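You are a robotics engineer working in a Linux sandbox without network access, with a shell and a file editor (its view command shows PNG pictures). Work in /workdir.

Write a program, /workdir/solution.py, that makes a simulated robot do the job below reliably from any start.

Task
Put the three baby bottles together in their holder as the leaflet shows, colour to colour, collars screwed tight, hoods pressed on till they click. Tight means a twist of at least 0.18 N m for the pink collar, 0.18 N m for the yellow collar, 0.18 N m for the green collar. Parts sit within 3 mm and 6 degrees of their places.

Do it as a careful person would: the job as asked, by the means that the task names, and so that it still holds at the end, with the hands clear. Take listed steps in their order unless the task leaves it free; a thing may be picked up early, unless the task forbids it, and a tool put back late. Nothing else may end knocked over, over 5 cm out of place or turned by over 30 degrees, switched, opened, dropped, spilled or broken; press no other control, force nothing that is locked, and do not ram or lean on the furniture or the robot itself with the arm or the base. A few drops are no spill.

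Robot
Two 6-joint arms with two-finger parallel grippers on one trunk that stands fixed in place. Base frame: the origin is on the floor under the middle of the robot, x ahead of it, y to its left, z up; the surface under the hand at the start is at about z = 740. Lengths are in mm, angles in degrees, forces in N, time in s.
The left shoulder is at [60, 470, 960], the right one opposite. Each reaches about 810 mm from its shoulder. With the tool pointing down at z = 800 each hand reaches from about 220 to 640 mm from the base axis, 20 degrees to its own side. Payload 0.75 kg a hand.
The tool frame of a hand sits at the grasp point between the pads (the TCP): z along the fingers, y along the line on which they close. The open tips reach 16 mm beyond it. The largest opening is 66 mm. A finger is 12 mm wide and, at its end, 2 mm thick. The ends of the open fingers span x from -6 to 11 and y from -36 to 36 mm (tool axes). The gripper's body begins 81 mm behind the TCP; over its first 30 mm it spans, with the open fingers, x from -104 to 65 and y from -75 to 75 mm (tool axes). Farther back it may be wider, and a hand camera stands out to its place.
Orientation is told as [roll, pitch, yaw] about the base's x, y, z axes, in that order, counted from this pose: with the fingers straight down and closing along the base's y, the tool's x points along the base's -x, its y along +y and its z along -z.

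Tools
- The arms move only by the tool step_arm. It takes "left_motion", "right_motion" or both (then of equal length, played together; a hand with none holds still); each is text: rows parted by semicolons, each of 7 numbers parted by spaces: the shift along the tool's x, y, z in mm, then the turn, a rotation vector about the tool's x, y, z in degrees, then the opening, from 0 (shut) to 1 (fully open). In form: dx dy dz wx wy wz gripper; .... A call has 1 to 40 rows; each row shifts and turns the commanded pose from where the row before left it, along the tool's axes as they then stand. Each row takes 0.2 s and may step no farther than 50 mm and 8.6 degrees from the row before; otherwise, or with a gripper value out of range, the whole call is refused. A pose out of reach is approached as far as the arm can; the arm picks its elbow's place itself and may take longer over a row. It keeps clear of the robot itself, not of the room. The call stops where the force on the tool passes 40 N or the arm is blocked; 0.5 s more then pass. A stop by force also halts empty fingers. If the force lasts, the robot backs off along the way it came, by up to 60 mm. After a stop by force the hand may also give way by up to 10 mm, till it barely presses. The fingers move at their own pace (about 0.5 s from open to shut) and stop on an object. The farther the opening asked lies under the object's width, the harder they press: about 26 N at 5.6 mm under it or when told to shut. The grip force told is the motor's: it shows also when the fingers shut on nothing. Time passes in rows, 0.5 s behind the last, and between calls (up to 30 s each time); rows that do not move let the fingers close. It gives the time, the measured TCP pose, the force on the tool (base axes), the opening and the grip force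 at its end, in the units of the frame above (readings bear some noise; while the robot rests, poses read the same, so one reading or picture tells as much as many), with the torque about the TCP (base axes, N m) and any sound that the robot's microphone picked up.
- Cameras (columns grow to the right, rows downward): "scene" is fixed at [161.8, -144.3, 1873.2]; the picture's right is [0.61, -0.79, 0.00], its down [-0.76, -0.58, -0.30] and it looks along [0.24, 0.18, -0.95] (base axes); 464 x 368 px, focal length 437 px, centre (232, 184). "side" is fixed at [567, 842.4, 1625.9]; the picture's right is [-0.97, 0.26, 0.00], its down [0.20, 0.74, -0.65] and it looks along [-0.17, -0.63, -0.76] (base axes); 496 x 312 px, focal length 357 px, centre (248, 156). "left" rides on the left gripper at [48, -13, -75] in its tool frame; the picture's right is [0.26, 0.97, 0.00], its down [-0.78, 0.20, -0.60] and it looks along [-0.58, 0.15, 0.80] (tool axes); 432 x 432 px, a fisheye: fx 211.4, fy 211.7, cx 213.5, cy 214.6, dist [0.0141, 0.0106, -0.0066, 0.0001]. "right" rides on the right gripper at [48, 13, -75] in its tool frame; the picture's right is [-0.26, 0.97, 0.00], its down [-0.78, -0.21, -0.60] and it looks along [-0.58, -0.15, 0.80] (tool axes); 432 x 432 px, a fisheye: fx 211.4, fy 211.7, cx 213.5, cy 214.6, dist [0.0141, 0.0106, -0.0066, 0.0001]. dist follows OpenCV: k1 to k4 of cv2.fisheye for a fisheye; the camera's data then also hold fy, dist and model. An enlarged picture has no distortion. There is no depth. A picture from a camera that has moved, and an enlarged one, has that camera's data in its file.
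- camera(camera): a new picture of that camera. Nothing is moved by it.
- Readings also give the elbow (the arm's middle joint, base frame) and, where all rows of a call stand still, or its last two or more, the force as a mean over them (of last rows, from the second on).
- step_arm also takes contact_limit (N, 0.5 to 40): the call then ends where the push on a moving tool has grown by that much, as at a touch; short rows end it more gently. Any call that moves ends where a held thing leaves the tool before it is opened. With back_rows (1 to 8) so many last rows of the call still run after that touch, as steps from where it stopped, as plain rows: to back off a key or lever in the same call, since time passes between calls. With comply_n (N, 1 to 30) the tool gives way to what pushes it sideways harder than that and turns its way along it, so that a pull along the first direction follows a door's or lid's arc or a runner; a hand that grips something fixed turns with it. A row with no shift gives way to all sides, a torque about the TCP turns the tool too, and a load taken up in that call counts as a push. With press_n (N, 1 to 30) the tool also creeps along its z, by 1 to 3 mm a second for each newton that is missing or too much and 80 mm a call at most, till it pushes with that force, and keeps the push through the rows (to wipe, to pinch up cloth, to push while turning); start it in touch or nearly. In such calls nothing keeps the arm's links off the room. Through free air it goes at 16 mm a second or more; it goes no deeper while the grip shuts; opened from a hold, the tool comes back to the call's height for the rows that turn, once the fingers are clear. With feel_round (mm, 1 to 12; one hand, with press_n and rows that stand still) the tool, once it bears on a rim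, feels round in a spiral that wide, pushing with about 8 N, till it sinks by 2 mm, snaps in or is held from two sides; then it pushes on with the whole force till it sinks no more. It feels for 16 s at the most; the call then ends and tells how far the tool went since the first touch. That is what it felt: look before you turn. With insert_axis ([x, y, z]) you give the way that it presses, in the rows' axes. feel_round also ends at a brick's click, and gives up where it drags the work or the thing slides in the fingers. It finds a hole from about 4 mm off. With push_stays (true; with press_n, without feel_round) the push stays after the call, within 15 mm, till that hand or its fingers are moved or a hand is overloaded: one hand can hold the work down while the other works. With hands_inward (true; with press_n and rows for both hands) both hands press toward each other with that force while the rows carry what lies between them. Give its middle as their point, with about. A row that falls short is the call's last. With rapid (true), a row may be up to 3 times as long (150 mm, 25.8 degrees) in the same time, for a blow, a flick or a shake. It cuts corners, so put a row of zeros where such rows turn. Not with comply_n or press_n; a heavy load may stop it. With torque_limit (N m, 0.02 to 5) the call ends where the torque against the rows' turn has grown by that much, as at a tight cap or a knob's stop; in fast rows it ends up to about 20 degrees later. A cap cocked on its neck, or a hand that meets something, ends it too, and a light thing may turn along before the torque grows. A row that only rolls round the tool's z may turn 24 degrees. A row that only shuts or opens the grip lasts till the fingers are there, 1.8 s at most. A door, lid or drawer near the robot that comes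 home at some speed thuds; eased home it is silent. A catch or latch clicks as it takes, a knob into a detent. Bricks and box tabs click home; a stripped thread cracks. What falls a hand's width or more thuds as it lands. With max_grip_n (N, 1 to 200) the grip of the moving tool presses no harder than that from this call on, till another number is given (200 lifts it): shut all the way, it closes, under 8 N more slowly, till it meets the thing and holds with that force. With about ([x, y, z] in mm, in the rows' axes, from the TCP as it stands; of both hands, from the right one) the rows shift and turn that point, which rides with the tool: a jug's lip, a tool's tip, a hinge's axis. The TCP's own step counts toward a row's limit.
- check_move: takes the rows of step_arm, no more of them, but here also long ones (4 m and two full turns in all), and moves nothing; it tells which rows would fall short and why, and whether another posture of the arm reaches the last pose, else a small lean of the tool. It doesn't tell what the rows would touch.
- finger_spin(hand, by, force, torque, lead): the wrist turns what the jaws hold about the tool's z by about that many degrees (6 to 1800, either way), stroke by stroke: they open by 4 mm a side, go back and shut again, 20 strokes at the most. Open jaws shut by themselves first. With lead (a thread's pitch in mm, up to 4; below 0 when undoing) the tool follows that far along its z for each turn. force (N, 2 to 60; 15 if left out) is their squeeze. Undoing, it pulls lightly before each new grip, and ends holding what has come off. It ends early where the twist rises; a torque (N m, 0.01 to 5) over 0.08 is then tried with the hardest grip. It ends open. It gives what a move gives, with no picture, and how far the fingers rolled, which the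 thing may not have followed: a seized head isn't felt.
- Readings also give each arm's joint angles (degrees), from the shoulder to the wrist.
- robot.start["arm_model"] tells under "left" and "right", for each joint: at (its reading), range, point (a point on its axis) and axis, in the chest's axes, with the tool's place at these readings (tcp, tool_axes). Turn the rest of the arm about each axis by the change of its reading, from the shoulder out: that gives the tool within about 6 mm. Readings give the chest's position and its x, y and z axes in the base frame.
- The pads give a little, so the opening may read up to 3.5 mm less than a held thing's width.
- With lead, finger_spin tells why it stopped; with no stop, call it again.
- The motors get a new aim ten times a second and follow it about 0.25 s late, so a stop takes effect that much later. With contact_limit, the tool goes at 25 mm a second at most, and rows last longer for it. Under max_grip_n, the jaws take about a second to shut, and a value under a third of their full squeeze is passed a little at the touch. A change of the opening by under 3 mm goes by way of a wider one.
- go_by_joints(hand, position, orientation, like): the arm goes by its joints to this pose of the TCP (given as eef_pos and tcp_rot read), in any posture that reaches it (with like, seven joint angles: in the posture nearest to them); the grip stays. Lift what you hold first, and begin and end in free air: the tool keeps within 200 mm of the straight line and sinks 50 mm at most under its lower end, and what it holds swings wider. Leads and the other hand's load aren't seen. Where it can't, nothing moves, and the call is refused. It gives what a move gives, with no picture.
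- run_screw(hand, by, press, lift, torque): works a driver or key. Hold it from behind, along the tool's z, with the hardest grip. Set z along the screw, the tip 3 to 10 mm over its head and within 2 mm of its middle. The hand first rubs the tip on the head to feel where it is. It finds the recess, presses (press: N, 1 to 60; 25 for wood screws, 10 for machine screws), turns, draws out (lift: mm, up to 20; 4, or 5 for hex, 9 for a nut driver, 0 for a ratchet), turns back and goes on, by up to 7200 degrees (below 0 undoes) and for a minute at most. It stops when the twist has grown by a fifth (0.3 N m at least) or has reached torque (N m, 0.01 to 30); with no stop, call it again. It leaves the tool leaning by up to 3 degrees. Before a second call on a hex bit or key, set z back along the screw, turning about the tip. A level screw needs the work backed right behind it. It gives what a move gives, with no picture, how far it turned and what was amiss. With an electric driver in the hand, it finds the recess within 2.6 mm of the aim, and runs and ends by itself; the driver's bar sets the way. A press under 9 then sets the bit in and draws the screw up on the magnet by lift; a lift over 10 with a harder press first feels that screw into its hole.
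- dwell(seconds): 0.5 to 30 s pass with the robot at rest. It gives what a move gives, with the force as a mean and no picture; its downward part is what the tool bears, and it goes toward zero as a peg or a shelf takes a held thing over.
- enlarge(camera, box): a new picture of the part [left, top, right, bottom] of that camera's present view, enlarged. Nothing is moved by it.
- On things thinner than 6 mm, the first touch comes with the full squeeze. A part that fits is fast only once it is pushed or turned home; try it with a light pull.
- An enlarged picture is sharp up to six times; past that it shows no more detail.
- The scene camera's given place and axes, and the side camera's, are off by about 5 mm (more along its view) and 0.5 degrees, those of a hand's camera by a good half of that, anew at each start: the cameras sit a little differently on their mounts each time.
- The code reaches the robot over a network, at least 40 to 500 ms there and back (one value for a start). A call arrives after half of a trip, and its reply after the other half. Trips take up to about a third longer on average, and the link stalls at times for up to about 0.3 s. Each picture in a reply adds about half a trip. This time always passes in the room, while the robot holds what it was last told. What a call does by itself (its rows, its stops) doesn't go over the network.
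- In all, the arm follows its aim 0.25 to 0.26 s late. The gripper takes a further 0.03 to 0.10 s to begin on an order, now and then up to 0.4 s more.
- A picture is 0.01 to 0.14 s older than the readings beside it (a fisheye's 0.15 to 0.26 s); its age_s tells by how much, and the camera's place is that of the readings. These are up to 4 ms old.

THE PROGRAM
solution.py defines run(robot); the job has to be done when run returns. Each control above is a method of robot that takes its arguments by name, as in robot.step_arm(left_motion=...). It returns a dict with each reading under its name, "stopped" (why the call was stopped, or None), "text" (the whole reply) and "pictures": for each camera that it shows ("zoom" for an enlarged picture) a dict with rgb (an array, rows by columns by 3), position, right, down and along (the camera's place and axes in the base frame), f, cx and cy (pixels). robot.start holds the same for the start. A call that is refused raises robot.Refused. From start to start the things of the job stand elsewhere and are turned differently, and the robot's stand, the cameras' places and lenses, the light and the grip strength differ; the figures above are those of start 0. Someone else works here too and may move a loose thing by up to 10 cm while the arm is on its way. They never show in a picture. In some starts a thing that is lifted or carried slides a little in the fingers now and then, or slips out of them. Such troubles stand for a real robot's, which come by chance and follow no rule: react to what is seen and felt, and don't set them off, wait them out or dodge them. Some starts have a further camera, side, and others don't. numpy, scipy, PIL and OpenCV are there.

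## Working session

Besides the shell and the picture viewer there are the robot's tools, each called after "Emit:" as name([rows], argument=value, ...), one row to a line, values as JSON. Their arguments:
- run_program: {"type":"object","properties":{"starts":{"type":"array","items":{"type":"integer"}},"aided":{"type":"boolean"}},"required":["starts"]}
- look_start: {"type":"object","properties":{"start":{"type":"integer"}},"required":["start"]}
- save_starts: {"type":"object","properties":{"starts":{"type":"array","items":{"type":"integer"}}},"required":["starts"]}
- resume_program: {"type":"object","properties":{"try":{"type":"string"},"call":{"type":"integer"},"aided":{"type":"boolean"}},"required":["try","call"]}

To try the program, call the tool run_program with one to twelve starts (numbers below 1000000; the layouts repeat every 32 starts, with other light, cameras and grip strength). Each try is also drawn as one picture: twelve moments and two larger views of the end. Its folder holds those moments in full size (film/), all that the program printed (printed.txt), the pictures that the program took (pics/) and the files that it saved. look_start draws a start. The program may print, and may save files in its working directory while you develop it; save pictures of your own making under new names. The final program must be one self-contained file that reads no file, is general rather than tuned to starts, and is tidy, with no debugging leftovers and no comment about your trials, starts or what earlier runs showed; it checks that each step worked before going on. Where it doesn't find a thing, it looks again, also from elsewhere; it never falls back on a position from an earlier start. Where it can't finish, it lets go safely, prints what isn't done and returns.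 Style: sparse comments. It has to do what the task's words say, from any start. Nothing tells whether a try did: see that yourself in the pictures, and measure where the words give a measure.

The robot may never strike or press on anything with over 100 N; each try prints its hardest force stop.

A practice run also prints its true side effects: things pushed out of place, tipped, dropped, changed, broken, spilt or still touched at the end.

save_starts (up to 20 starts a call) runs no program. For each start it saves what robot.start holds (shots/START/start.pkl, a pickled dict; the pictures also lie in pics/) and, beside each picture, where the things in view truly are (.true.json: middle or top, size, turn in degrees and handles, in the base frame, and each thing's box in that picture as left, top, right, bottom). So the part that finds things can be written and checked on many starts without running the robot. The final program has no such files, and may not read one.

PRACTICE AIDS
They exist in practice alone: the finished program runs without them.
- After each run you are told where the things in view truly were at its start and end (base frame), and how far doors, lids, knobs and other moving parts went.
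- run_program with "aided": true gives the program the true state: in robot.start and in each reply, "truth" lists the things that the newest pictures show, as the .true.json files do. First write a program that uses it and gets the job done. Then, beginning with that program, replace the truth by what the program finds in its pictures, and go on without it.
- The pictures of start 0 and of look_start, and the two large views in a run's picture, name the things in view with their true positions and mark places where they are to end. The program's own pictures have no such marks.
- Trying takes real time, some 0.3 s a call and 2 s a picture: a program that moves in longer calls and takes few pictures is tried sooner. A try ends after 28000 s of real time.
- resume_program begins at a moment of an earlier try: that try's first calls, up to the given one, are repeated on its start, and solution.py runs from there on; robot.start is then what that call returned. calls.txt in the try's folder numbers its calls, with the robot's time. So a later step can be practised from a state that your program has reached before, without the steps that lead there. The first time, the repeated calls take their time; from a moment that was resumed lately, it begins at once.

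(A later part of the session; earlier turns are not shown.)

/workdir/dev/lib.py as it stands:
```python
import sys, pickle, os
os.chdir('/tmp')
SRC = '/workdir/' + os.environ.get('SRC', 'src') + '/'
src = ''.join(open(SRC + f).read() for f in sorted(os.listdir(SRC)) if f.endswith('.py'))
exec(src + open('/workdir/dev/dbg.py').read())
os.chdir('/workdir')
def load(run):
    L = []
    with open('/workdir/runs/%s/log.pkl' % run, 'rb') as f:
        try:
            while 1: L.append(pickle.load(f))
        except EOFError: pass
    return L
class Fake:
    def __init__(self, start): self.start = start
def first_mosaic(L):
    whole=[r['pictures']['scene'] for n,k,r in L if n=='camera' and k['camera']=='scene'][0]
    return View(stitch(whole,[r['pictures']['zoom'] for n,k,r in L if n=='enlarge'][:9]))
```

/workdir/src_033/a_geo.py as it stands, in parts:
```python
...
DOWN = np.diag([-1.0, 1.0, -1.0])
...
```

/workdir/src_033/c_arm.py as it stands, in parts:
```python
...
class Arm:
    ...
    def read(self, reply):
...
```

Emit:
run_program(starts=[114,146,135,150,136,140,138,165,141,145,178,167], aided=true)

```text
start 114: the program ran to its end; ended at 1477 s after 769 calls; force stops 2, the hardest at 40 N; side effects: none; picture: runs/033_start114/film.png
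truly, at the start (base frame, mm): bottle holder middle [591.0, 138.0, 759.0], turned -83.0 degrees; pink-banded feeding bottle middle [441.0, 408.0, 792.0], turned 83.0 degrees; vent tube middle [311.0, 358.0, 774.0], turned -179.0 degrees; teat middle [436.0, 73.0, 759.0], turned 103.0 degrees; yellow-banded feeding bottle middle [457.0, 506.0, 792.0], turned 95.0 degrees; vent tube middle [483.0, 295.0, 774.0], turned -1.0 degrees; teat middle [526.0, -137.0, 759.0], turned 127.0 degrees; green-banded feeding bottle middle [660.0, 480.0, 792.0], turned 159.0 degrees; vent tube middle [348.0, 239.0, 774.0], turned -6.0 degrees; teat middle [536.0, -211.0, 759.0], turned 72.0 degrees; pink collar middle [626.0, -330.0, 752.0], turned 178.0 degrees; pink hood middle [338.0, 69.0, 764.0], turned -154.0 degrees; yellow collar middle [457.0, 164.0, 752.0], turned 118.0 degrees; yellow hood middle [414.0, -213.0, 764.0], turned 174.0 degrees; green collar middle [625.0, -179.0, 752.0], turned -75.0 degrees; green hood middle [387.0, -13.0, 764.0], turned 10.0 degrees
truly, at the end (base frame, mm): bottle holder middle [589.0, 140.0, 759.0], turned -84.0 degrees; pink-banded feeding bottle middle [580.0, 227.0, 804.0], turned 68.0 degrees; vent tube middle [580.0, 227.0, 834.0], turned -169.0 degrees; teat middle [580.0, 228.0, 883.0], turned 125.0 degrees; yellow-banded feeding bottle middle [588.0, 139.0, 804.0], turned 42.0 degrees; vent tube middle [589.0, 139.0, 834.0], turned -19.0 degrees; teat middle [598.0, 51.0, 883.0], turned -175.0 degrees; green-banded feeding bottle middle [599.0, 51.0, 804.0], turned 85.0 degrees; vent tube middle [598.0, 51.0, 834.0], turned 121.0 degrees; teat middle [589.0, 139.0, 883.0], turned 126.0 degrees; pink collar middle [580.0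, 227.0, 857.0], turned 83.0 degrees; pink hood middle [580.0, 227.0, 887.0], turned -117.0 degrees; yellow collar middle [588.0, 139.0, 857.0], turned -73.0 degrees; yellow hood middle [588.0, 139.0, 887.0], turned -126.0 degrees; green collar middle [599.0, 51.0, 857.0], turned 166.0 degrees; green hood middle [599.0, 51.0, 887.0], turned 46.0 degrees
Planning anew: the bottle has moved.
All three bottles are assembled.

start 146: the program ran to its end; ended at 1513 s after 840 calls; force stops 1, the hardest at 40 N; side effects: none; picture: runs/033_start146/film.png
truly, at the start (base frame, mm): bottle holder middle [591.0, 138.0, 759.0], turned -83.0 degrees; pink-banded feeding bottle middle [441.0, 408.0, 792.0], turned 83.0 degrees; vent tube middle [311.0, 358.0, 774.0], turned -179.0 degrees; teat middle [436.0, 73.0, 759.0], turned 103.0 degrees; yellow-banded feeding bottle middle [457.0, 506.0, 792.0], turned 95.0 degrees; vent tube middle [483.0, 295.0, 774.0], turned -1.0 degrees; teat middle [526.0, -137.0, 759.0], turned 127.0 degrees; green-banded feeding bottle middle [660.0, 480.0, 792.0], turned 159.0 degrees; vent tube middle [348.0, 239.0, 774.0], turned -6.0 degrees; teat middle [536.0, -211.0, 759.0], turned 72.0 degrees; pink collar middle [626.0, -330.0, 752.0], turned 178.0 degrees; pink hood middle [338.0, 69.0, 764.0], turned -154.0 degrees; yellow collar middle [457.0, 164.0, 752.0], turned 118.0 degrees; yellow hood middle [414.0, -213.0, 764.0], turned 174.0 degrees; green collar middle [625.0, -179.0, 752.0], turned -75.0 degrees; green hood middle [387.0, -13.0, 764.0], turned 10.0 degrees
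truly, at the end (base frame, mm): bottle holder middle [590.0, 139.0, 759.0], turned -84.0 degrees; pink-banded feeding bottle middle [581.0, 226.0, 804.0], turned 49.0 degrees; vent tube middle [600.0, 51.0, 834.0], turned -77.0 degrees; teat middle [581.0, 226.0, 883.0], turned 94.0 degrees; yellow-banded feeding bottle middle [591.0, 138.0, 804.0], turned 51.0 degrees; vent tube middle [591.0, 139.0, 834.0], turned -24.0 degrees; teat middle [600.0, 51.0, 883.0], turned -168.0 degrees; green-banded feeding bottle middle [600.0, 51.0, 804.0], turned -134.0 degrees; vent tube middle [580.0, 226.0, 834.0], turned -12.0 degrees; teat middle [591.0, 139.0, 883.0], turned 121.0 degrees; pink collar middle [581.0, 226.0, 857.0], turned 80.0 degrees; pink hood middle [581.0, 226.0, 887.0], turned -141.0 degrees; yellow collar middle [591.0, 138.0, 857.0], turned -81.0 degrees; yellow hood middle [591.0, 138.0, 887.0], turned -125.0 degrees; green collar middle [600.0, 51.0, 857.0], turned 136.0 degrees; green hood middle [600.0, 51.0, 887.0], turned 70.0 degrees
Planning anew: the teat has moved.
Trying again: the pink collar has turned in the fingers.
All three bottles are assembled.

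start 135: the program ran to its end; ended at 1321 s after 616 calls; force stops 0; side effects: none; picture: runs/033_start135/film.png
truly, at the start (base frame, mm): bottle holder middle [569.0, 149.0, 759.0], turned -118.0 degrees; pink-banded feeding bottle middle [453.0, 441.0, 792.0], turned -11.0 degrees; vent tube middle [306.0, 458.0, 774.0], turned -125.0 degrees; teat middle [434.0, -180.0, 759.0], turned -155.0 degrees; yellow-banded feeding bottle middle [367.0, 561.0, 792.0], turned -35.0 degrees; vent tube middle [424.0, 356.0, 774.0], turned 127.0 degrees; teat middle [621.0, -163.0, 759.0], turned 2.0 degrees; green-banded feeding bottle middle [340.0, 298.0, 792.0], turned -159.0 degrees; vent tube middle [680.0, 383.0, 774.0], turned -102.0 degrees; teat middle [361.0, -52.0, 759.0], turned 11.0 degrees; pink collar middle [433.0, -353.0, 752.0], turned 157.0 degrees; pink hood middle [301.0, -275.0, 764.0], turned 100.0 degrees; yellow collar middle [346.0, 201.0, 752.0], turned 138.0 degrees; yellow hood middle [645.0, -271.0, 764.0], turned 152.0 degrees; green collar middle [476.0, -74.0, 752.0], turned 42.0 degrees; green hood middle [581.0, -62.0, 764.0], turned -162.0 degrees
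truly, at the end (base frame, mm): bottle holder middle [566.0, 151.0, 759.0], turned -117.0 degrees; pink-banded feeding bottle middle [607.0, 228.0, 804.0], turned -46.0 degrees; vent tube middle [567.0, 151.0, 834.0], turned -157.0 degrees; teat middle [607.0, 228.0, 883.0], turned -99.0 degrees; yellow-banded feeding bottle middle [567.0, 150.0, 804.0], turned -90.0 degrees; vent tube middle [607.0, 228.0, 834.0], turned 117.0 degrees; teat middle [526.0, 73.0, 883.0], turned 111.0 degrees; green-banded feeding bottle middle [526.0, 73.0, 804.0], turned -169.0 degrees; vent tube middle [526.0, 73.0, 834.0], turned -137.0 degrees; teat middle [567.0, 150.0, 883.0], turned 29.0 degrees; pink collar middle [607.0, 228.0, 857.0], turned 44.0 degrees; pink hood middle [607.0, 228.0, 887.0], turned 165.0 degrees; yellow collar middle [567.0, 150.0, 857.0], turned -46.0 degrees; yellow hood middle [567.0, 150.0, 887.0], turned -104.0 degrees; green collar middle [526.0, 73.0, 857.0], turned -121.0 degrees; green hood middle [526.0, 73.0, 887.0], turned -147.0 degrees
Planning anew: the bottle has moved.
Planning anew: the vent needs a closer look.
All three bottles are assembled.

start 150: the program ran to its end; ended at 1286 s after 712 calls; force stops 0; side effects: none; picture: runs/033_start150/film.png
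truly, at the start (base frame, mm): bottle holder middle [569.0, 113.0, 759.0], turned -90.0 degrees; pink-banded feeding bottle middle [409.0, 591.0, 792.0], turned -7.0 degrees; vent tube middle [330.0, 326.0, 774.0], turned 107.0 degrees; teat middle [455.0, -222.0, 759.0], turned -76.0 degrees; yellow-banded feeding bottle middle [411.0, 329.0, 792.0], turned 64.0 degrees; vent tube middle [650.0, 338.0, 774.0], turned 14.0 degrees; teat middle [419.0, 127.0, 759.0], turned 46.0 degrees; green-banded feeding bottle middle [297.0, 111.0, 792.0], turned -94.0 degrees; vent tube middle [340.0, 215.0, 774.0], turned -149.0 degrees; teat middle [327.0, -216.0, 759.0], turned -1.0 degrees; pink collar middle [487.0, -302.0, 752.0], turned 91.0 degrees; pink hood middle [366.0, -1.0, 764.0], turned -44.0 degrees; yellow collar middle [434.0, -82.0, 752.0], turned 87.0 degrees; yellow hood middle [563.0, -103.0, 764.0], turned -134.0 degrees; green collar middle [319.0, -119.0, 752.0], turned -46.0 degrees; green hood middle [668.0, -218.0, 764.0], turned 17.0 degrees
truly, at the end (base frame, mm): bottle holder middle [568.0, 114.0, 759.0], turned -91.0 degrees; pink-banded feeding bottle middle [569.0, 201.0, 804.0], turned -63.0 degrees; vent tube middle [569.0, 200.0, 834.0], turned 87.0 degrees; teat middle [566.0, 114.0, 883.0], turned -26.0 degrees; yellow-banded feeding bottle middle [567.0, 114.0, 804.0], turned 39.0 degrees; vent tube middle [568.0, 26.0, 834.0], turned 61.0 degrees; teat middle [569.0, 200.0, 883.0], turned 63.0 degrees; green-banded feeding bottle middle [568.0, 26.0, 804.0], turned 23.0 degrees; vent tube middle [566.0, 114.0, 834.0], turned -147.0 degrees; teat middle [568.0, 26.0, 883.0], turned 90.0 degrees; pink collar middle [569.0,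 201.0, 857.0], turned 10.0 degrees; pink hood middle [569.0, 201.0, 887.0], turned -8.0 degrees; yellow collar middle [567.0, 114.0, 857.0], turned -67.0 degrees; yellow hood middle [567.0, 114.0, 887.0], turned -93.0 degrees; green collar middle [568.0, 26.0, 857.0], turned 149.0 degrees; green hood middle [568.0, 26.0, 887.0], turned 54.0 degrees
All three bottles are assembled.

start 136: the program ran to its end; ended at 1156 s after 551 calls; force stops 0; side effects: none; picture: runs/033_start136/film.png
truly, at the start (base frame, mm): bottle holder middle [503.0, 88.0, 759.0], turned -88.0 degrees; pink-banded feeding bottle middle [328.0, 406.0, 792.0], turned -90.0 degrees; vent tube middle [407.0, 400.0, 774.0], turned -81.0 degrees; teat middle [635.0, -170.0, 759.0], turned -99.0 degrees; yellow-banded feeding bottle middle [459.0, 543.0, 792.0], turned 31.0 degrees; vent tube middle [390.0, 183.0, 774.0], turned -69.0 degrees; teat middle [370.0, -10.0, 759.0], turned 71.0 degrees; green-banded feeding bottle middle [385.0, 264.0, 792.0], turned 84.0 degrees; vent tube middle [295.0, 299.0, 774.0], turned 112.0 degrees; teat middle [361.0, -120.0, 759.0], turned -136.0 degrees; pink collar middle [600.0, -256.0, 752.0], turned 32.0 degrees; pink hood middle [369.0, -199.0, 764.0], turned 22.0 degrees; yellow collar middle [489.0, -220.0, 752.0], turned 2.0 degrees; yellow hood middle [446.0, -314.0, 764.0], turned -47.0 degrees; green collar middle [377.0, 102.0, 752.0], turned 77.0 degrees; green hood middle [492.0, -100.0, 764.0], turned 2.0 degrees
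truly, at the end (base frame, mm): bottle holder middle [503.0, 87.0, 759.0], turned -89.0 degrees; pink-banded feeding bottle middle [500.0, 175.0, 804.0], turned -1.0 degrees; vent tube middle [502.0, 88.0, 834.0], turned -119.0 degrees; teat middle [506.0, -1.0, 883.0], turned -92.0 degrees; yellow-banded feeding bottle middle [502.0, 88.0, 804.0], turned -32.0 degrees; vent tube middle [506.0, -1.0, 834.0], turned -98.0 degrees; teat middle [501.0, 175.0, 883.0], turned 100.0 degrees; green-banded feeding bottle middle [505.0, 0.0, 804.0], turned 59.0 degrees; vent tube middle [501.0, 175.0, 834.0], turned 141.0 degrees; teat middle [502.0, 88.0, 883.0], turned -126.0 degrees; pink collar middle [500.0, 175.0, 857.0], turned -102.0 degrees; pink hood middle [500.0, 175.0, 887.0], turned 69.0 degrees; yellow collar middle [502.0, 88.0, 857.0], turned -150.0 degrees; yellow hood middle [502.0, 88.0, 887.0], turned 0.0 degrees; green collar middle [505.0, 0.0, 857.0], turned -135.0 degrees; green hood middle [505.0, 0.0, 887.0], turned 2.0 degrees
All three bottles are assembled.

start 140: the program ran to its end; ended at 1108 s after 563 calls; force stops 0; side effects: none; picture: runs/033_start140/film.png
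truly, at the start (base frame, mm): bottle holder middle [563.0, 222.0, 759.0], turned -86.0 degrees; pink-banded feeding bottle middle [514.0, 678.0, 792.0], turned -102.0 degrees; vent tube middle [331.0, 552.0, 774.0], turned 9.0 degrees; teat middle [397.0, -186.0, 759.0], turned -10.0 degrees; yellow-banded feeding bottle middle [445.0, 587.0, 792.0], turned -102.0 degrees; vent tube middle [358.0, 376.0, 774.0], turned -159.0 degrees; teat middle [383.0, 263.0, 759.0], turned -54.0 degrees; green-banded feeding bottle middle [447.0, 397.0, 792.0], turned 67.0 degrees; vent tube middle [370.0, 443.0, 774.0], turned -10.0 degrees; teat middle [292.0, -92.0, 759.0], turned -77.0 degrees; pink collar middle [530.0, -222.0, 752.0], turned 13.0 degrees; pink hood middle [404.0, -60.0, 764.0], turned -94.0 degrees; yellow collar middle [412.0, 25.0, 752.0], turned -133.0 degrees; yellow hood middle [567.0, -93.0, 764.0], turned -28.0 degrees; green collar middle [305.0, 8.0, 752.0], turned 67.0 degrees; green hood middle [535.0, 0.0, 764.0], turned 49.0 degrees
truly, at the end (base frame, mm): bottle holder middle [562.0, 222.0, 759.0], turned -86.0 degrees; pink-banded feeding bottle middle [557.0, 311.0, 804.0], turned -148.0 degrees; teat middle [567.0, 134.0, 883.0], turned 33.0 degrees; yellow-banded feeding bottle middle [561.0, 222.0, 804.0], turned -146.0 degrees; vent tube middle [567.0, 134.0, 834.0], turned -175.0 degrees; teat middle [557.0, 311.0, 883.0], turned -36.0 degrees; green-banded feeding bottle middle [567.0, 134.0, 804.0], turned 26.0 degrees; vent tube middle [562.0, 222.0, 834.0], turned -68.0 degrees; teat middle [562.0, 222.0, 883.0], turned -38.0 degrees; pink collar middle [557.0, 311.0, 857.0], turned -108.0 degrees; pink hood middle [557.0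, 311.0, 887.0], turned -71.0 degrees; yellow collar middle [561.0, 222.0, 857.0], turned 67.0 degrees; yellow hood middle [561.0, 222.0, 887.0], turned 11.0 degrees; green collar middle [567.0, 134.0, 857.0], turned -111.0 degrees; green hood middle [567.0, 134.0, 887.0], turned 25.0 degrees
Trying again: the pink hood isn't where it was.
All three bottles are assembled.

start 138: the program ran to its end; ended at 1057 s after 528 calls; force stops 0; side effects: none; picture: runs/033_start138/film.png
truly, at the start (base frame, mm): bottle holder middle [506.0, 210.0, 759.0], turned -94.0 degrees; pink-banded feeding bottle middle [445.0, 632.0, 792.0], turned 53.0 degrees; vent tube middle [648.0, 292.0, 774.0], turned 2.0 degrees; teat middle [627.0, 161.0, 759.0], turned -80.0 degrees; yellow-banded feeding bottle middle [658.0, 503.0, 792.0], turned 141.0 degrees; vent tube middle [316.0, 472.0, 774.0], turned 178.0 degrees; teat middle [441.0, -176.0, 759.0], turned 155.0 degrees; green-banded feeding bottle middle [457.0, 455.0, 792.0], turned 67.0 degrees; vent tube middle [560.0, 516.0, 785.0], turned -92.0 degrees; teat middle [391.0, 126.0, 759.0], turned 26.0 degrees; pink collar middle [534.0, -153.0, 752.0], turned 15.0 degrees; pink hood middle [638.0, -84.0, 764.0], turned 27.0 degrees; yellow collar middle [366.0, 209.0, 752.0], turned -141.0 degrees; yellow hood middle [317.0, -124.0, 764.0], turned -100.0 degrees; green collar middle [623.0, 61.0, 752.0], turned -166.0 degrees; green hood middle [398.0, -16.0, 764.0], turned 153.0 degrees
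truly, at the end (base frame, mm): bottle holder middle [505.0, 210.0, 759.0], turned -94.0 degrees; pink-banded feeding bottle middle [512.0, 298.0, 804.0], turned 0.0 degrees; vent tube middle [505.0, 210.0, 834.0], turned -11.0 degrees; teat middle [499.0, 121.0, 883.0], turned -102.0 degrees; yellow-banded feeding bottle middle [504.0, 210.0, 804.0], turned 91.0 degrees; vent tube middle [498.0, 121.0, 834.0], turned -94.0 degrees; teat middle [512.0, 298.0, 883.0], turned -93.0 degrees; green-banded feeding bottle middle [498.0, 121.0, 804.0], turned 32.0 degrees; vent tube middle [512.0, 298.0, 834.0], turned -50.0 degrees; teat middle [505.0, 210.0, 883.0], turned 28.0 degrees; pink collar middle [512.0, 298.0, 857.0], turned -106.0 degrees; pink hood middle [512.0, 298.0, 887.0], turned 85.0 degrees; yellow collar middle [504.0, 210.0, 857.0], turned 22.0 degrees; yellow hood middle [504.0, 210.0, 887.0], turned -65.0 degrees; green collar middle [498.0, 121.0, 857.0], turned 34.0 degrees; green hood middle [498.0, 121.0, 887.0], turned 165.0 degrees
All three bottles are assembled.

start 165: the program ran to its end; ended at 1277 s after 659 calls; force stops 0; side effects: none; picture: runs/033_start165/film.png
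truly, at the start (base frame, mm): bottle holder middle [498.0, 133.0, 759.0], turned -73.0 degrees; pink-banded feeding bottle middle [316.0, 330.0, 792.0], turned -97.0 degrees; vent tube middle [283.0, 421.0, 774.0], turned -98.0 degrees; teat middle [363.0, 166.0, 759.0], turned -27.0 degrees; yellow-banded feeding bottle middle [376.0, 464.0, 792.0], turned -24.0 degrees; vent tube middle [440.0, 486.0, 753.0], turned 128.0 degrees; teat middle [568.0, -116.0, 759.0], turned 33.0 degrees; green-banded feeding bottle middle [325.0, 252.0, 792.0], turned 5.0 degrees; vent tube middle [461.0, 557.0, 774.0], turned 76.0 degrees; teat middle [284.0, -9.0, 759.0], turned -129.0 degrees; pink collar middle [299.0, -128.0, 752.0], turned -63.0 degrees; pink hood middle [343.0, -356.0, 764.0], turned -127.0 degrees; yellow collar middle [475.0, -122.0, 752.0], turned -80.0 degrees; yellow hood middle [530.0, -329.0, 764.0], turned 27.0 degrees; green collar middle [301.0, 70.0, 752.0], turned 113.0 degrees; green hood middle [380.0, -110.0, 764.0], turned 94.0 degrees
truly, at the end (base frame, mm): bottle holder middle [497.0, 134.0, 759.0], turned -73.0 degrees; pink-banded feeding bottle middle [472.0, 217.0, 804.0], turned -104.0 degrees; vent tube middle [472.0, 217.0, 834.0], turned -129.0 degrees; teat middle [497.0, 133.0, 883.0], turned -10.0 degrees; yellow-banded feeding bottle middle [496.0, 133.0, 804.0], turned -58.0 degrees; vent tube middle [522.0, 51.0, 834.0], turned 41.0 degrees; teat middle [522.0, 51.0, 883.0], turned 67.0 degrees; green-banded feeding bottle middle [522.0, 50.0, 804.0], turned 134.0 degrees; vent tube middle [497.0, 133.0, 834.0], turned 20.0 degrees; teat middle [472.0, 217.0, 883.0], turned -99.0 degrees; pink collar middle [472.0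, 217.0, 857.0], turned 146.0 degrees; pink hood middle [472.0, 217.0, 887.0], turned -66.0 degrees; yellow collar middle [496.0, 133.0, 857.0], turned 141.0 degrees; yellow hood middle [496.0, 133.0, 887.0], turned 101.0 degrees; green collar middle [522.0, 50.0, 857.0], turned -87.0 degrees; green hood middle [522.0, 50.0, 887.0], turned 115.0 degrees
Trying again: the bottle slipped out of the fingers.
Trying again: the left hand is blocked.
Trying again: the left hand is blocked.
Trying again: the left hand is blocked.
Trying again: the left hand is blocked.
All three bottles are assembled.

start 141: the program ran to its end; ended at 1180 s after 542 calls; force stops 0; side effects: none; picture: runs/033_start141/film.png
truly, at the start (base frame, mm): bottle holder middle [422.0, 144.0, 759.0], turned -89.0 degrees; pink-banded feeding bottle middle [439.0, 481.0, 792.0], turned 109.0 degrees; vent tube middle [327.0, 462.0, 774.0], turned 156.0 degrees; teat middle [298.0, -105.0, 759.0], turned 50.0 degrees; yellow-banded feeding bottle middle [342.0, 369.0, 792.0], turned -145.0 degrees; vent tube middle [599.0, 448.0, 753.0], turned -80.0 degrees; teat middle [371.0, -42.0, 759.0], turned 86.0 degrees; green-banded feeding bottle middle [529.0, 212.0, 792.0], turned 79.0 degrees; vent tube middle [450.0, 381.0, 774.0], turned -69.0 degrees; teat middle [477.0, -67.0, 759.0], turned 109.0 degrees; pink collar middle [448.0, -266.0, 752.0], turned -108.0 degrees; pink hood middle [513.0, -174.0, 764.0], turned 159.0 degrees; yellow collar middle [300.0, 11.0, 752.0], turned -12.0 degrees; yellow hood middle [625.0, -320.0, 764.0], turned 23.0 degrees; green collar middle [407.0, -173.0, 752.0], turned 80.0 degrees; green hood middle [678.0, -180.0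, 764.0], turned -77.0 degrees
truly, at the end (base frame, mm): bottle holder middle [422.0, 144.0, 759.0], turned -89.0 degrees; pink-banded feeding bottle middle [421.0, 231.0, 804.0], turned 37.0 degrees; vent tube middle [421.0, 145.0, 834.0], turned 46.0 degrees; teat middle [421.0, 145.0, 883.0], turned 11.0 degrees; yellow-banded feeding bottle middle [421.0, 144.0, 804.0], turned 129.0 degrees; vent tube middle [424.0, 57.0, 834.0], turned -90.0 degrees; teat middle [420.0, 231.0, 883.0], turned 40.0 degrees; green-banded feeding bottle middle [423.0, 57.0, 804.0], turned 67.0 degrees; vent tube middle [421.0, 231.0, 834.0], turned -114.0 degrees; teat middle [424.0, 57.0, 883.0], turned 123.0 degrees; pink collar middle [421.0, 231.0, 857.0], turned 114.0 degrees; pink hood middle [421.0, 231.0, 887.0], turned -141.0 degrees; yellow collar middle [421.0, 144.0, 857.0], turned 122.0 degrees; yellow hood middle [421.0, 144.0, 887.0], turned 95.0 degrees; green collar middle [423.0, 57.0, 857.0], turned -81.0 degrees; green hood middle [423.0, 57.0, 887.0], turned -53.0 degrees
Planning anew: the bottle has moved.
All three bottles are assembled.

start 145: the program ran to its end; ended at 1373 s after 562 calls; force stops 0; side effects: none; picture: runs/033_start145/film.png
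truly, at the start (base frame, mm): bottle holder middle [468.0, 120.0, 759.0], turned -162.0 degrees; pink-banded feeding bottle middle [497.0, 292.0, 792.0], turned -23.0 degrees; vent tube middle [346.0, 433.0, 774.0], turned -164.0 degrees; teat middle [324.0, -74.0, 759.0], turned 119.0 degrees; yellow-banded feeding bottle middle [375.0, 616.0, 792.0], turned 54.0 degrees; vent tube middle [491.0, 408.0, 780.0], turned 37.0 degrees; teat middle [553.0, -132.0, 759.0], turned -94.0 degrees; green-banded feeding bottle middle [308.0, 315.0, 792.0], turned -8.0 degrees; vent tube middle [590.0, 424.0, 774.0], turned 118.0 degrees; teat middle [480.0, -146.0, 759.0], turned 56.0 degrees; pink collar middle [393.0, -236.0, 752.0], turned 173.0 degrees; pink hood middle [684.0, -149.0, 764.0], turned -162.0 degrees; yellow collar middle [327.0, -351.0, 752.0], turned -171.0 degrees; yellow hood middle [502.0, -269.0, 764.0], turned -77.0 degrees; green collar middle [451.0, -28.0, 752.0], turned -47.0 degrees; green hood middle [530.0, -58.0, 764.0], turned -178.0 degrees
truly, at the end (base frame, mm): bottle holder middle [467.0, 120.0, 759.0], turned -161.0 degrees; pink-banded feeding bottle middle [550.0, 149.0, 804.0], turned -28.0 degrees; vent tube middle [384.0, 93.0, 834.0], turned 124.0 degrees; teat middle [550.0, 148.0, 883.0], turned 135.0 degrees; yellow-banded feeding bottle middle [468.0, 120.0, 804.0], turned -25.0 degrees; vent tube middle [467.0, 121.0, 834.0], turned -89.0 degrees; teat middle [385.0, 93.0, 883.0], turned -89.0 degrees; green-banded feeding bottle middle [384.0, 93.0, 804.0], turned -56.0 degrees; vent tube middle [550.0, 148.0, 834.0], turned 89.0 degrees; teat middle [467.0, 121.0, 883.0], turned 119.0 degrees; pink collar middle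 [550.0, 149.0, 857.0], turned 40.0 degrees; pink hood middle [550.0, 149.0, 887.0], turned 20.0 degrees; yellow collar middle [468.0, 120.0, 857.0], turned 89.0 degrees; yellow hood middle [468.0, 120.0, 887.0], turned 17.0 degrees; green collar middle [384.0, 93.0, 857.0], turned 65.0 degrees; green hood middle [384.0, 93.0, 887.0], turned -166.0 degrees
Planning anew: the teat has moved.
All three bottles are assembled.

start 178: the program ran to its end; ended at 1435 s after 763 calls; force stops 1, the hardest at 40 N; side effects: none; picture: runs/033_start178/film.png
truly, at the start (base frame, mm): bottle holder middle [591.0, 138.0, 759.0], turned -83.0 degrees; pink-banded feeding bottle middle [441.0, 408.0, 792.0], turned 83.0 degrees; vent tube middle [311.0, 358.0, 774.0], turned -179.0 degrees; teat middle [436.0, 73.0, 759.0], turned 103.0 degrees; yellow-banded feeding bottle middle [457.0, 506.0, 792.0], turned 95.0 degrees; vent tube middle [483.0, 295.0, 774.0], turned -1.0 degrees; teat middle [526.0, -137.0, 759.0], turned 127.0 degrees; green-banded feeding bottle middle [660.0, 480.0, 792.0], turned 159.0 degrees; vent tube middle [348.0, 239.0, 774.0], turned -6.0 degrees; teat middle [536.0, -211.0, 759.0], turned 72.0 degrees; pink collar middle [626.0, -330.0, 752.0], turned 178.0 degrees; pink hood middle [338.0, 69.0, 764.0], turned -154.0 degrees; yellow collar middle [457.0, 164.0, 752.0], turned 118.0 degrees; yellow hood middle [414.0, -213.0, 764.0], turned 174.0 degrees; green collar middle [625.0, -179.0, 752.0], turned -75.0 degrees; green hood middle [387.0, -13.0, 764.0], turned 10.0 degrees
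truly, at the end (base frame, mm): bottle holder middle [590.0, 139.0, 759.0], turned -84.0 degrees; pink-banded feeding bottle middle [580.0, 227.0, 804.0], turned 67.0 degrees; vent tube middle [600.0, 51.0, 834.0], turned -71.0 degrees; teat middle [581.0, 227.0, 883.0], turned 134.0 degrees; yellow-banded feeding bottle middle [589.0, 139.0, 804.0], turned 39.0 degrees; vent tube middle [589.0, 139.0, 834.0], turned -21.0 degrees; teat middle [600.0, 51.0, 883.0], turned -169.0 degrees; green-banded feeding bottle middle [600.0, 51.0, 804.0], turned 88.0 degrees; vent tube middle [581.0, 227.0, 834.0], turned -16.0 degrees; teat middle [589.0, 139.0, 883.0], turned 151.0 degrees; pink collar middle [580.0, 227.0, 857.0], turned 82.0 degrees; pink hood middle [580.0, 227.0, 887.0], turned -117.0 degrees; yellow collar middle [589.0, 139.0, 857.0], turned -71.0 degrees; yellow hood middle [589.0, 139.0, 887.0], turned -127.0 degrees; green collar middle [600.0, 51.0, 857.0], turned 165.0 degrees; green hood middle [600.0, 51.0, 887.0], turned 50.0 degrees
All three bottles are assembled.

start 167: the program ran to its end; ended at 1320 s after 599 calls; force stops 0; side effects: none; picture: runs/033_start167/film.png
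truly, at the start (base frame, mm): bottle holder middle [569.0, 149.0, 759.0], turned -118.0 degrees; pink-banded feeding bottle middle [453.0, 441.0, 792.0], turned -11.0 degrees; vent tube middle [306.0, 458.0, 774.0], turned -125.0 degrees; teat middle [434.0, -180.0, 759.0], turned -155.0 degrees; yellow-banded feeding bottle middle [367.0, 561.0, 792.0], turned -35.0 degrees; vent tube middle [424.0, 356.0, 774.0], turned 127.0 degrees; teat middle [621.0, -163.0, 759.0], turned 2.0 degrees; green-banded feeding bottle middle [340.0, 298.0, 792.0], turned -159.0 degrees; vent tube middle [680.0, 383.0, 774.0], turned -102.0 degrees; teat middle [361.0, -52.0, 759.0], turned 11.0 degrees; pink collar middle [433.0, -353.0, 752.0], turned 157.0 degrees; pink hood middle [301.0, -275.0, 764.0], turned 100.0 degrees; yellow collar middle [346.0, 201.0, 752.0], turned 138.0 degrees; yellow hood middle [645.0, -271.0, 764.0], turned 152.0 degrees; green collar middle [476.0, -74.0, 752.0], turned 42.0 degrees; green hood middle [581.0, -62.0, 764.0], turned -162.0 degrees
truly, at the end (base frame, mm): bottle holder middle [567.0, 151.0, 759.0], turned -118.0 degrees; pink-banded feeding bottle middle [608.0, 228.0, 804.0], turned -36.0 degrees; vent tube middle [608.0, 228.0, 834.0], turned -158.0 degrees; teat middle [608.0, 228.0, 883.0], turned -95.0 degrees; yellow-banded feeding bottle middle [568.0, 150.0, 804.0], turned -89.0 degrees; vent tube middle [567.0, 149.0, 834.0], turned 106.0 degrees; teat middle [526.0, 73.0, 883.0], turned 58.0 degrees; green-banded feeding bottle middle [526.0, 74.0, 804.0], turned -171.0 degrees; vent tube middle [526.0, 73.0, 834.0], turned -135.0 degrees; teat middle [568.0, 149.0, 883.0], turned 25.0 degrees; pink collar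 middle [608.0, 228.0, 857.0], turned 37.0 degrees; pink hood middle [608.0, 228.0, 887.0], turned 162.0 degrees; yellow collar middle [568.0, 150.0, 857.0], turned -49.0 degrees; yellow hood middle [568.0, 150.0, 887.0], turned -102.0 degrees; green collar middle [526.0, 74.0, 857.0], turned -121.0 degrees; green hood middle [526.0, 74.0, 887.0], turned -142.0 degrees
All three bottles are assembled.
```

```bash
cd /workdir; export OMP_NUM_THREADS=1; python dev/turns.py $(ls runs | grep ^033) 2>&1 | cut -c1-160; python dev/ease.py teat 033; grep -n -E "TAKE|PUT|TROUBLE|examined|found|settled|>>|grip|confirm" runs/033_start165/trace.txt | sed -n 16,62p | cut -c1-200
```

```text
033_start114 y 547 tilt 2/0 | p 547 tilt 2/0 | g 548 tilt 4/0
033_start135 p 547 tilt 1/0 | y 547 tilt 2/0 | g 547 tilt 5/0
033_start136 g 547 tilt 2/0 | y 546 tilt 2/0 | p 548 tilt 0/0
033_start138 y 547 tilt 1/0 | p 547 tilt 1/0 | g 547 tilt 1/0
033_start140 g 547 tilt 1/0 | p 546 tilt 0/0 | y 548 tilt 1/0
033_start141 p 547 tilt 0/0 | g 547 tilt 1/0 | y 548 tilt 1/0
033_start145 p 547 tilt 3/0 | y 547 tilt 0/0 | g 548 tilt 1/0
033_start146 y 547 tilt 2/0 | p 549 tilt 1/0 | g 548 tilt 4/0
033_start150 p 546 tilt 1/0 | g 547 tilt 2/0 | y 548 tilt 2/0
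033_start165 p 547 tilt 1/0 | g 548 tilt 2/0 | y 547 tilt 1/0
033_start167 p 548 tilt 2/0 | y 548 tilt 2/0 | g 547 tilt 4/0
033_start178 y 548 tilt 1/0 | p 547 tilt 1/0 | g 547 tilt 4/0
0 450 4 ease out/side/up mean [0.5 0.  0. ] sd [0.4 0.2 0.1] open out/up [0.3 0.1] [0.5 0.1]
450 550 20 ease out/side/up mean [0.1 0.  0.1] sd [0.3 0.2 0.1] open out/up [ 0.3 -0.1] [0.3 0.3]
550 600 12 ease out/side/up mean [ 0.5 -0.1  0.2] sd [0.5 0.2 0.2] open out/up [-0.3 -0.7] [0.6 1.1]
600 640 12 ease out/side/up mean [ 0.5 -0.1  0.3] sd [0.5 0.3 0.3] open out/up [0.  0.1] [0.3 0.3]
640 800 5 ease out/side/up mean [ 0.7 -0.   0.6] sd [0.4 0.1 0.8] open out/up [ 0.1 -0.5] [0.5 0.9]
32:[31] examined vent 0.80 [441.8 480.7 752.8] 75 26 tub(440 486 718 y128 t75)
33:[31] TAKE bottle [376.9 458.7 740. ] 0 left tilt 6 way 348 cost 0.1
35:[33] confirm 0.86 0.86 [-0.1  0.   0.3] 0
37:[36] confirm 0.84 0.84 [-0.1  0.  -0. ] 0
38:[36] settled 0 [ 0.1 -0.2  0.7] 0.1
39:[37] grip 37.2 [-0.4 -0.2 -1.5] bot(376 464 740 y-24 t0)
40:[38] PUT bottle [497.5 128.6 752. ] tilt 6 way 324 cost 0.3
45:[43] settled 0 [ 0.6  0.9 -0.8] 0.5
49:[50] TAKE bottle [317.  325.8 740.1] 0 left tilt 0 way 324 cost 0.0
51:[52] confirm 0.84 0.83 [-0.2 -0.   0.2] 0
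53:[55] confirm 0.83 0.82 [-0.  -0.  -0.3] 0
54:[56] settled 1 [ 0.  -0.6  0.5] 0.3
55:[57] grip 37.9 [-1.5 -0.2 -1.1] bot(316 331 740 y-97 t0)
56:[58] PUT bottle [472.2 213.  752. ] tilt 0 way 324 cost 0.0
61:[63] settled 0 [-0.8  0.4 -0.6] 0.2
65:[70] TAKE bottle [325.4 247.8 740. ] 0 left tilt 18 way 312 cost 0.6
67:[72] confirm 0.90 0.90 [-0.2  0.1  0.3] 0
69:[75] confirm 0.87 0.87 [-0.  -0.1 -0.1] 0
70:[75] settled 0 [-0.1  0.3  0.3] 0.3
71:[76] grip 37.9 [-0.8  1.  -1.2] bot(325 252 740 y5 t0)
72:[77] PUT bottle [522.7  44.5 752. ] tilt 18 way 312 cost 1.5
73:[78]   >> step_arm stopped in row 11 (left hand): the held thing left the tool; the commanded pose is now the measured one
74:[78] TROUBLE the bottle slipped out of the fingers
76:[91] found bottle [291.2 228.  767.4] 90
80:[96] examined bottle 0.90 [245.9 202.1 766.4] 90 -150 bot(246 207 729 y-60 t90)
85:[100] TAKE bottle [291.3 228.  766.4] 90 left tilt 90 way 0 cost 0.3
87:[102] confirm 0.96 0.93 [0.1 0.1 0.6] 90
88:[103]   >> step_arm left hand out of reach, approached as far as the arm can: row 2 (row 2: the arm would meet the robot's body; short by 9.0 mm and 0.0 degrees)
89:[104]   >> step_arm left hand out of reach, approached as far as the arm can: row 2 (row 2: the arm would meet the robot's body; short by 3.0 mm and 0.0 degrees)
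90:[104] TROUBLE the left hand is blocked
91:[106] TAKE bottle [290.9 228.1 766.6] 90 left tilt 41 way 0 cost 13.3
92:[107]   >> step_arm left hand out of reach, approached as far as the arm can: row 9 (row 9: the arm would meet the robot's body; short by 5.0 mm and 4.0 degrees)
94:[108] confirm 0.90 0.90 [-0.  -0.  -0.2] 90
95:[109]   >> step_arm left hand out of reach, approached as far as the arm can: row 1 (row 1: the arm would meet the robot's body; short by 6.0 mm and 1.0 degrees)
96:[110]   >> step_arm left hand out of reach, approached as far as the arm can: row 1 (row 1: the arm would meet the robot's body; short by 11.0 mm and 2.0 degrees)
97:[110] TROUBLE the left hand is blocked
98:[112] TAKE bottle [291.2 228.  766.1] 90 left tilt -90 way 180 cost 1.9
100:[114] confirm 0.89 0.88 [-0.1 -0.1 -0.3] 90
101:[115]   >> step_arm left hand out of reach, approached as far as the arm can: row 3 (row 3: the arm would meet the robot's body; short by 4.0 mm and 0.0 degrees)
102:[117]   >> step_arm left hand out of reach, approached as far as the arm can: row 1 (row 1: the arm would meet the robot's body; short by 6.0 mm and 0.0 degrees)
103:[118]   >> step_arm left hand out of reach, approached as far as the arm can: row 2 (row 2: the arm would meet the robot's body; short by 8.0 mm and 1.0 degrees)
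104:[118] TROUBLE the left hand is blocked
105:[120] TAKE bottle [291.2 228.  766. ] 90 left tilt 120 way 0 cost 2.9
106:[121]   >> step_arm left hand out of reach, approached as far as the arm can: row 28 (row 28: the arm would meet the robot's body; short by 1.0 mm and 3.0 degrees)
108:[123] confirm 0.94 0.92 [0.  0.1 0.4] 90
109:[124]   >> step_arm left hand out of reach, approached as far as the arm can: row 4 (row 4: the arm would meet the robot's body; short by 3.0 mm and 7.0 degrees)
110:[125]   >> step_arm left hand out of reach, approached as far as the arm can: row 2 (row 2: the arm would meet the robot's body; short by 8.0 mm and 2.0 degrees)
```

```bash
cd /workdir; export OMP_NUM_THREADS=1; cat > /tmp/a.py <<'EOF'
exec(open('/workdir/dev/lib.py').read())
import glob
ok=[];bad=[]
for d in sorted(glob.glob('/workdir/runs/03[23]_*')+glob.glob('/workdir/runs/029_*')):
    for n,k,r in load(os.path.basename(d)):
        if n!='step_arm': continue
        s='left' if 'left_motion' in k else 'right'
        R=Rotation.from_euler('xyz',r[s+'_tcp_rot'],degrees=True).as_matrix()@DOWN; p=np.array(r[s+'_eef_pos'])
        w=p-200*R[:,2]; m=p+R@[-104,0,-110]; c=p+R@[65,0,-90]
        row=np.r_[p,w,m,c,r[s+'_elbow']]
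        (bad if "robot's body" in r.get('text','') else ok).append(row)
ok=np.array(ok);bad=np.array(bad)
np.set_printoptions(linewidth=200,suppress=True)
print('bad: tcp, wrist, motor, cam, elbow'); print(np.unique((bad/8).round()*8,axis=0).astype(int)[::2])
for lo in range(-400,700,100):
    s=ok[(ok[:,4]>=lo)&(ok[:,4]<lo+100)]
    if len(s): print(lo,len(s),s[s[:,3].argmin()].astype(int))
EOF
python /tmp/a.py;  grep -n -E "TAKE|PUT|TROUBLE|examined|found|grip" runs/033_start165/trace.txt | sed -n 33,46p | cut -c1-200
```

```text
bad: tcp, wrist, motor, cam, elbow
[[ 200  192  848  280  216 1024  184  120  984  272  248  904  144  376 1240]
 [ 208  184  824  200  176 1024  112  128  928  264  216  912  112  360 1240]
 [ 208  184  848   80  104  984   80  104  840  192  168  952   72  296 1208]
 [ 208  192  840  280  216 1024  208  112  968  264  264  912  144  376 1240]
 [ 216  192  808  208  184 1008  304  232  928  160  152  896  120  352 1240]
 [ 288   16  768  240  -48  952  192  -88  832  312   24  880  152  208 1080]
 [ 288   16  768  240  -48  952  192  -80  824  312   32  880  152  208 1088]
 [ 288   16  768  240  -48  952  200  -80  832  312   32  880  152  208 1088]
 [ 288   16  776  240  -48  952  192  -88  832  312   24  880  152  208 1080]
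 [ 288   16  776  240  -48  952  192  -80  832  312   32  880  152  208 1088]
 [ 288   24  768  240  -48  952  192  -80  832  312   32  880  152  208 1088]
 [ 296   16  768  240  -48  952  200  -80  832  312   32  880  152  208 1088]
 [ 296   16  776  232  -48  960  192  -80  832  312   32  888  152  208 1088]]
-400 196 [ 287 -297  761  286 -315  961  252 -209  880  308 -366  845  177 -390 1230]
-300 509 [ 299 -200  780  282 -219  978  359 -134  902  248 -257  861  165 -351 1220]
-200 888 [ 290  -43  769  260 -108  956  327    2  909  244 -123  830  163 -284 1179]
-100 2220 [ 284 -127  771  200  -93  949  319 -152  916  195  -84  822  131  183 1041]
0 4595 [ 286  -45  781  217   27  954  302  -77  928  221   32  827  140  243 1148]
100 4764 [ 208  182  844   83  105  979   78  106  842  191  169  953   72  296 1211]
200 2580 [ 221  264  859  217  253 1059  269  167  965  188  316  951   88  432 1262]
300 574 [ 243  320  850  231  321 1049  306  244  964  194  369  937   73  458 1265]
400 468 [ 305  458  843  265  464 1039  380  430  972  226  480  918   69  469 1266]
500 440 [  70  614 1010   66  597 1210   76  708 1129   63  542 1094   50  298 1213]
600 225 [  70  616 1011   66  601 1211   77  711 1129   62  545 1096   52  302 1215]
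98:[112] TAKE bottle [291.2 228.  766.1] 90 left tilt -90 way 180 cost 1.9
104:[118] TROUBLE the left hand is blocked
105:[120] TAKE bottle [291.2 228.  766. ] 90 left tilt 120 way 0 cost 2.9
111:[125] TROUBLE the left hand is blocked
112:[127] TAKE bottle [290.7 228.4 767.4] 90 left tilt 105 way 336 cost 6.8
118:[134] grip 37.7 [0.6 0.8 0.3] 
119:[135] PUT bottle [306.  356.2 767. ] tilt 105 way 0 cost 0.9
126:[147] examined bottle 0.93 [300.5 306.3 766.8] 90 -75 bot(300 312 734 y-165 t90)
127:[147] TAKE bottle [287.4 356.6 767. ] 90 left tilt 41 way 0 cost 5.3
133:[154] grip 37.0 [-0.2 -1.3 -0.5] 
134:[155] PUT bottle [522.8  44.6 752. ] tilt 41 way 312 cost 3.0
143:[168] TAKE vent [461.4 552.  740.6] 0 left tilt 12 way 12 cost 0.3
149:[174] grip 37.4 [-0.9 -0.7  0.6] tub(461 558 740 y75 t0)
150:[175] PUT vent [497.8 127.9 800. ] tilt 12 way 324 cost 0.3
```

```bash
cd /workdir; cat dev/final.sh; sh dev/final.sh; cp solution.py src_033/final.txt; wc solution.py; grep -n -i -E "DBG|note\(|sketch|truth|open\(|pickle|import " solution.py; awk 'length>125' solution.py | wc -l; python -m pyflakes solution.py 2>&1 | head; grep -n "#" solution.py | cut -c1-170; tail -5 solution.py
```

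```text
#!/bin/bash
cd /workdir
(cat src/*.py | grep -v '#DBG$'; printf '\n\ndef run(robot):\n    Job(robot).run()\n') > solution.py; python3 -m py_compile solution.py
 1984 11827 95011 solution.py
2:import itertools
3:from collections import Counter, namedtuple
4:from contextlib import suppress
6:import cv2
7:import numpy as np
8:from scipy import ndimage
9:from scipy.linalg import block_diag
10:from scipy.spatial.transform import Rotation
0
python3.13: No module named pyflakes
18:# Where a part is gripped: height over its foot, radius there, and how far the fingertips reach past that point.
22:# Where it goes: its foot over the table, how far above that it enters and is clear, and the push that seats it.
28:# ---------------------------------------------------------------- geometry
191:# ---------------------------------------------------------------- pictures
204:    S = S * (1 - 0.5 * ramp(c.max(-1), 0.85, 1.0))  # colours fade where they are overexposed
373:# ---------------------------------------------------------------- finding things
542:# ---------------------------------------------------------------- arms
547:STIFFNESS = np.array([0.75, 4.63, 3.96, 1.36, 0.65, 0.18])  # N m per degree
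578:# z, least x, greatest x and thickness along a finger
603:        # joint offsets, sag, base shift and lean, camera shift and turn
613:    # kinematics as the motors read them
639:    # kinematics as they truly are
713:    # motion
736:        # the joints wander round a centre, so after a short move only part of a miss is lasting
827:# ---------------------------------------------------------------- what stands where
829:# Ways in which a part may have moved between the pads: along the tool's x and z, and round its y.
1132:        # a pose that hides a part of the outline must not gain by that
1176:# ---------------------------------------------------------------- planning
1364:# ---------------------------------------------------------------- the job
1377:        self.fast = set()  # collars that are tight and hoods that have clicked
1383:    # getting about
1421:    # finding the parts
1481:    # taking and putting
1604:            # a part that is nearly home may already hold on to the bottle, so it isn't lifted far again
1684:    # screwing
1817:    # the order of work
        print('Not done: %s.' % ', '.join(missing) if missing else 'All three bottles are assembled.')


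def run(robot):
    Job(robot).run()
```

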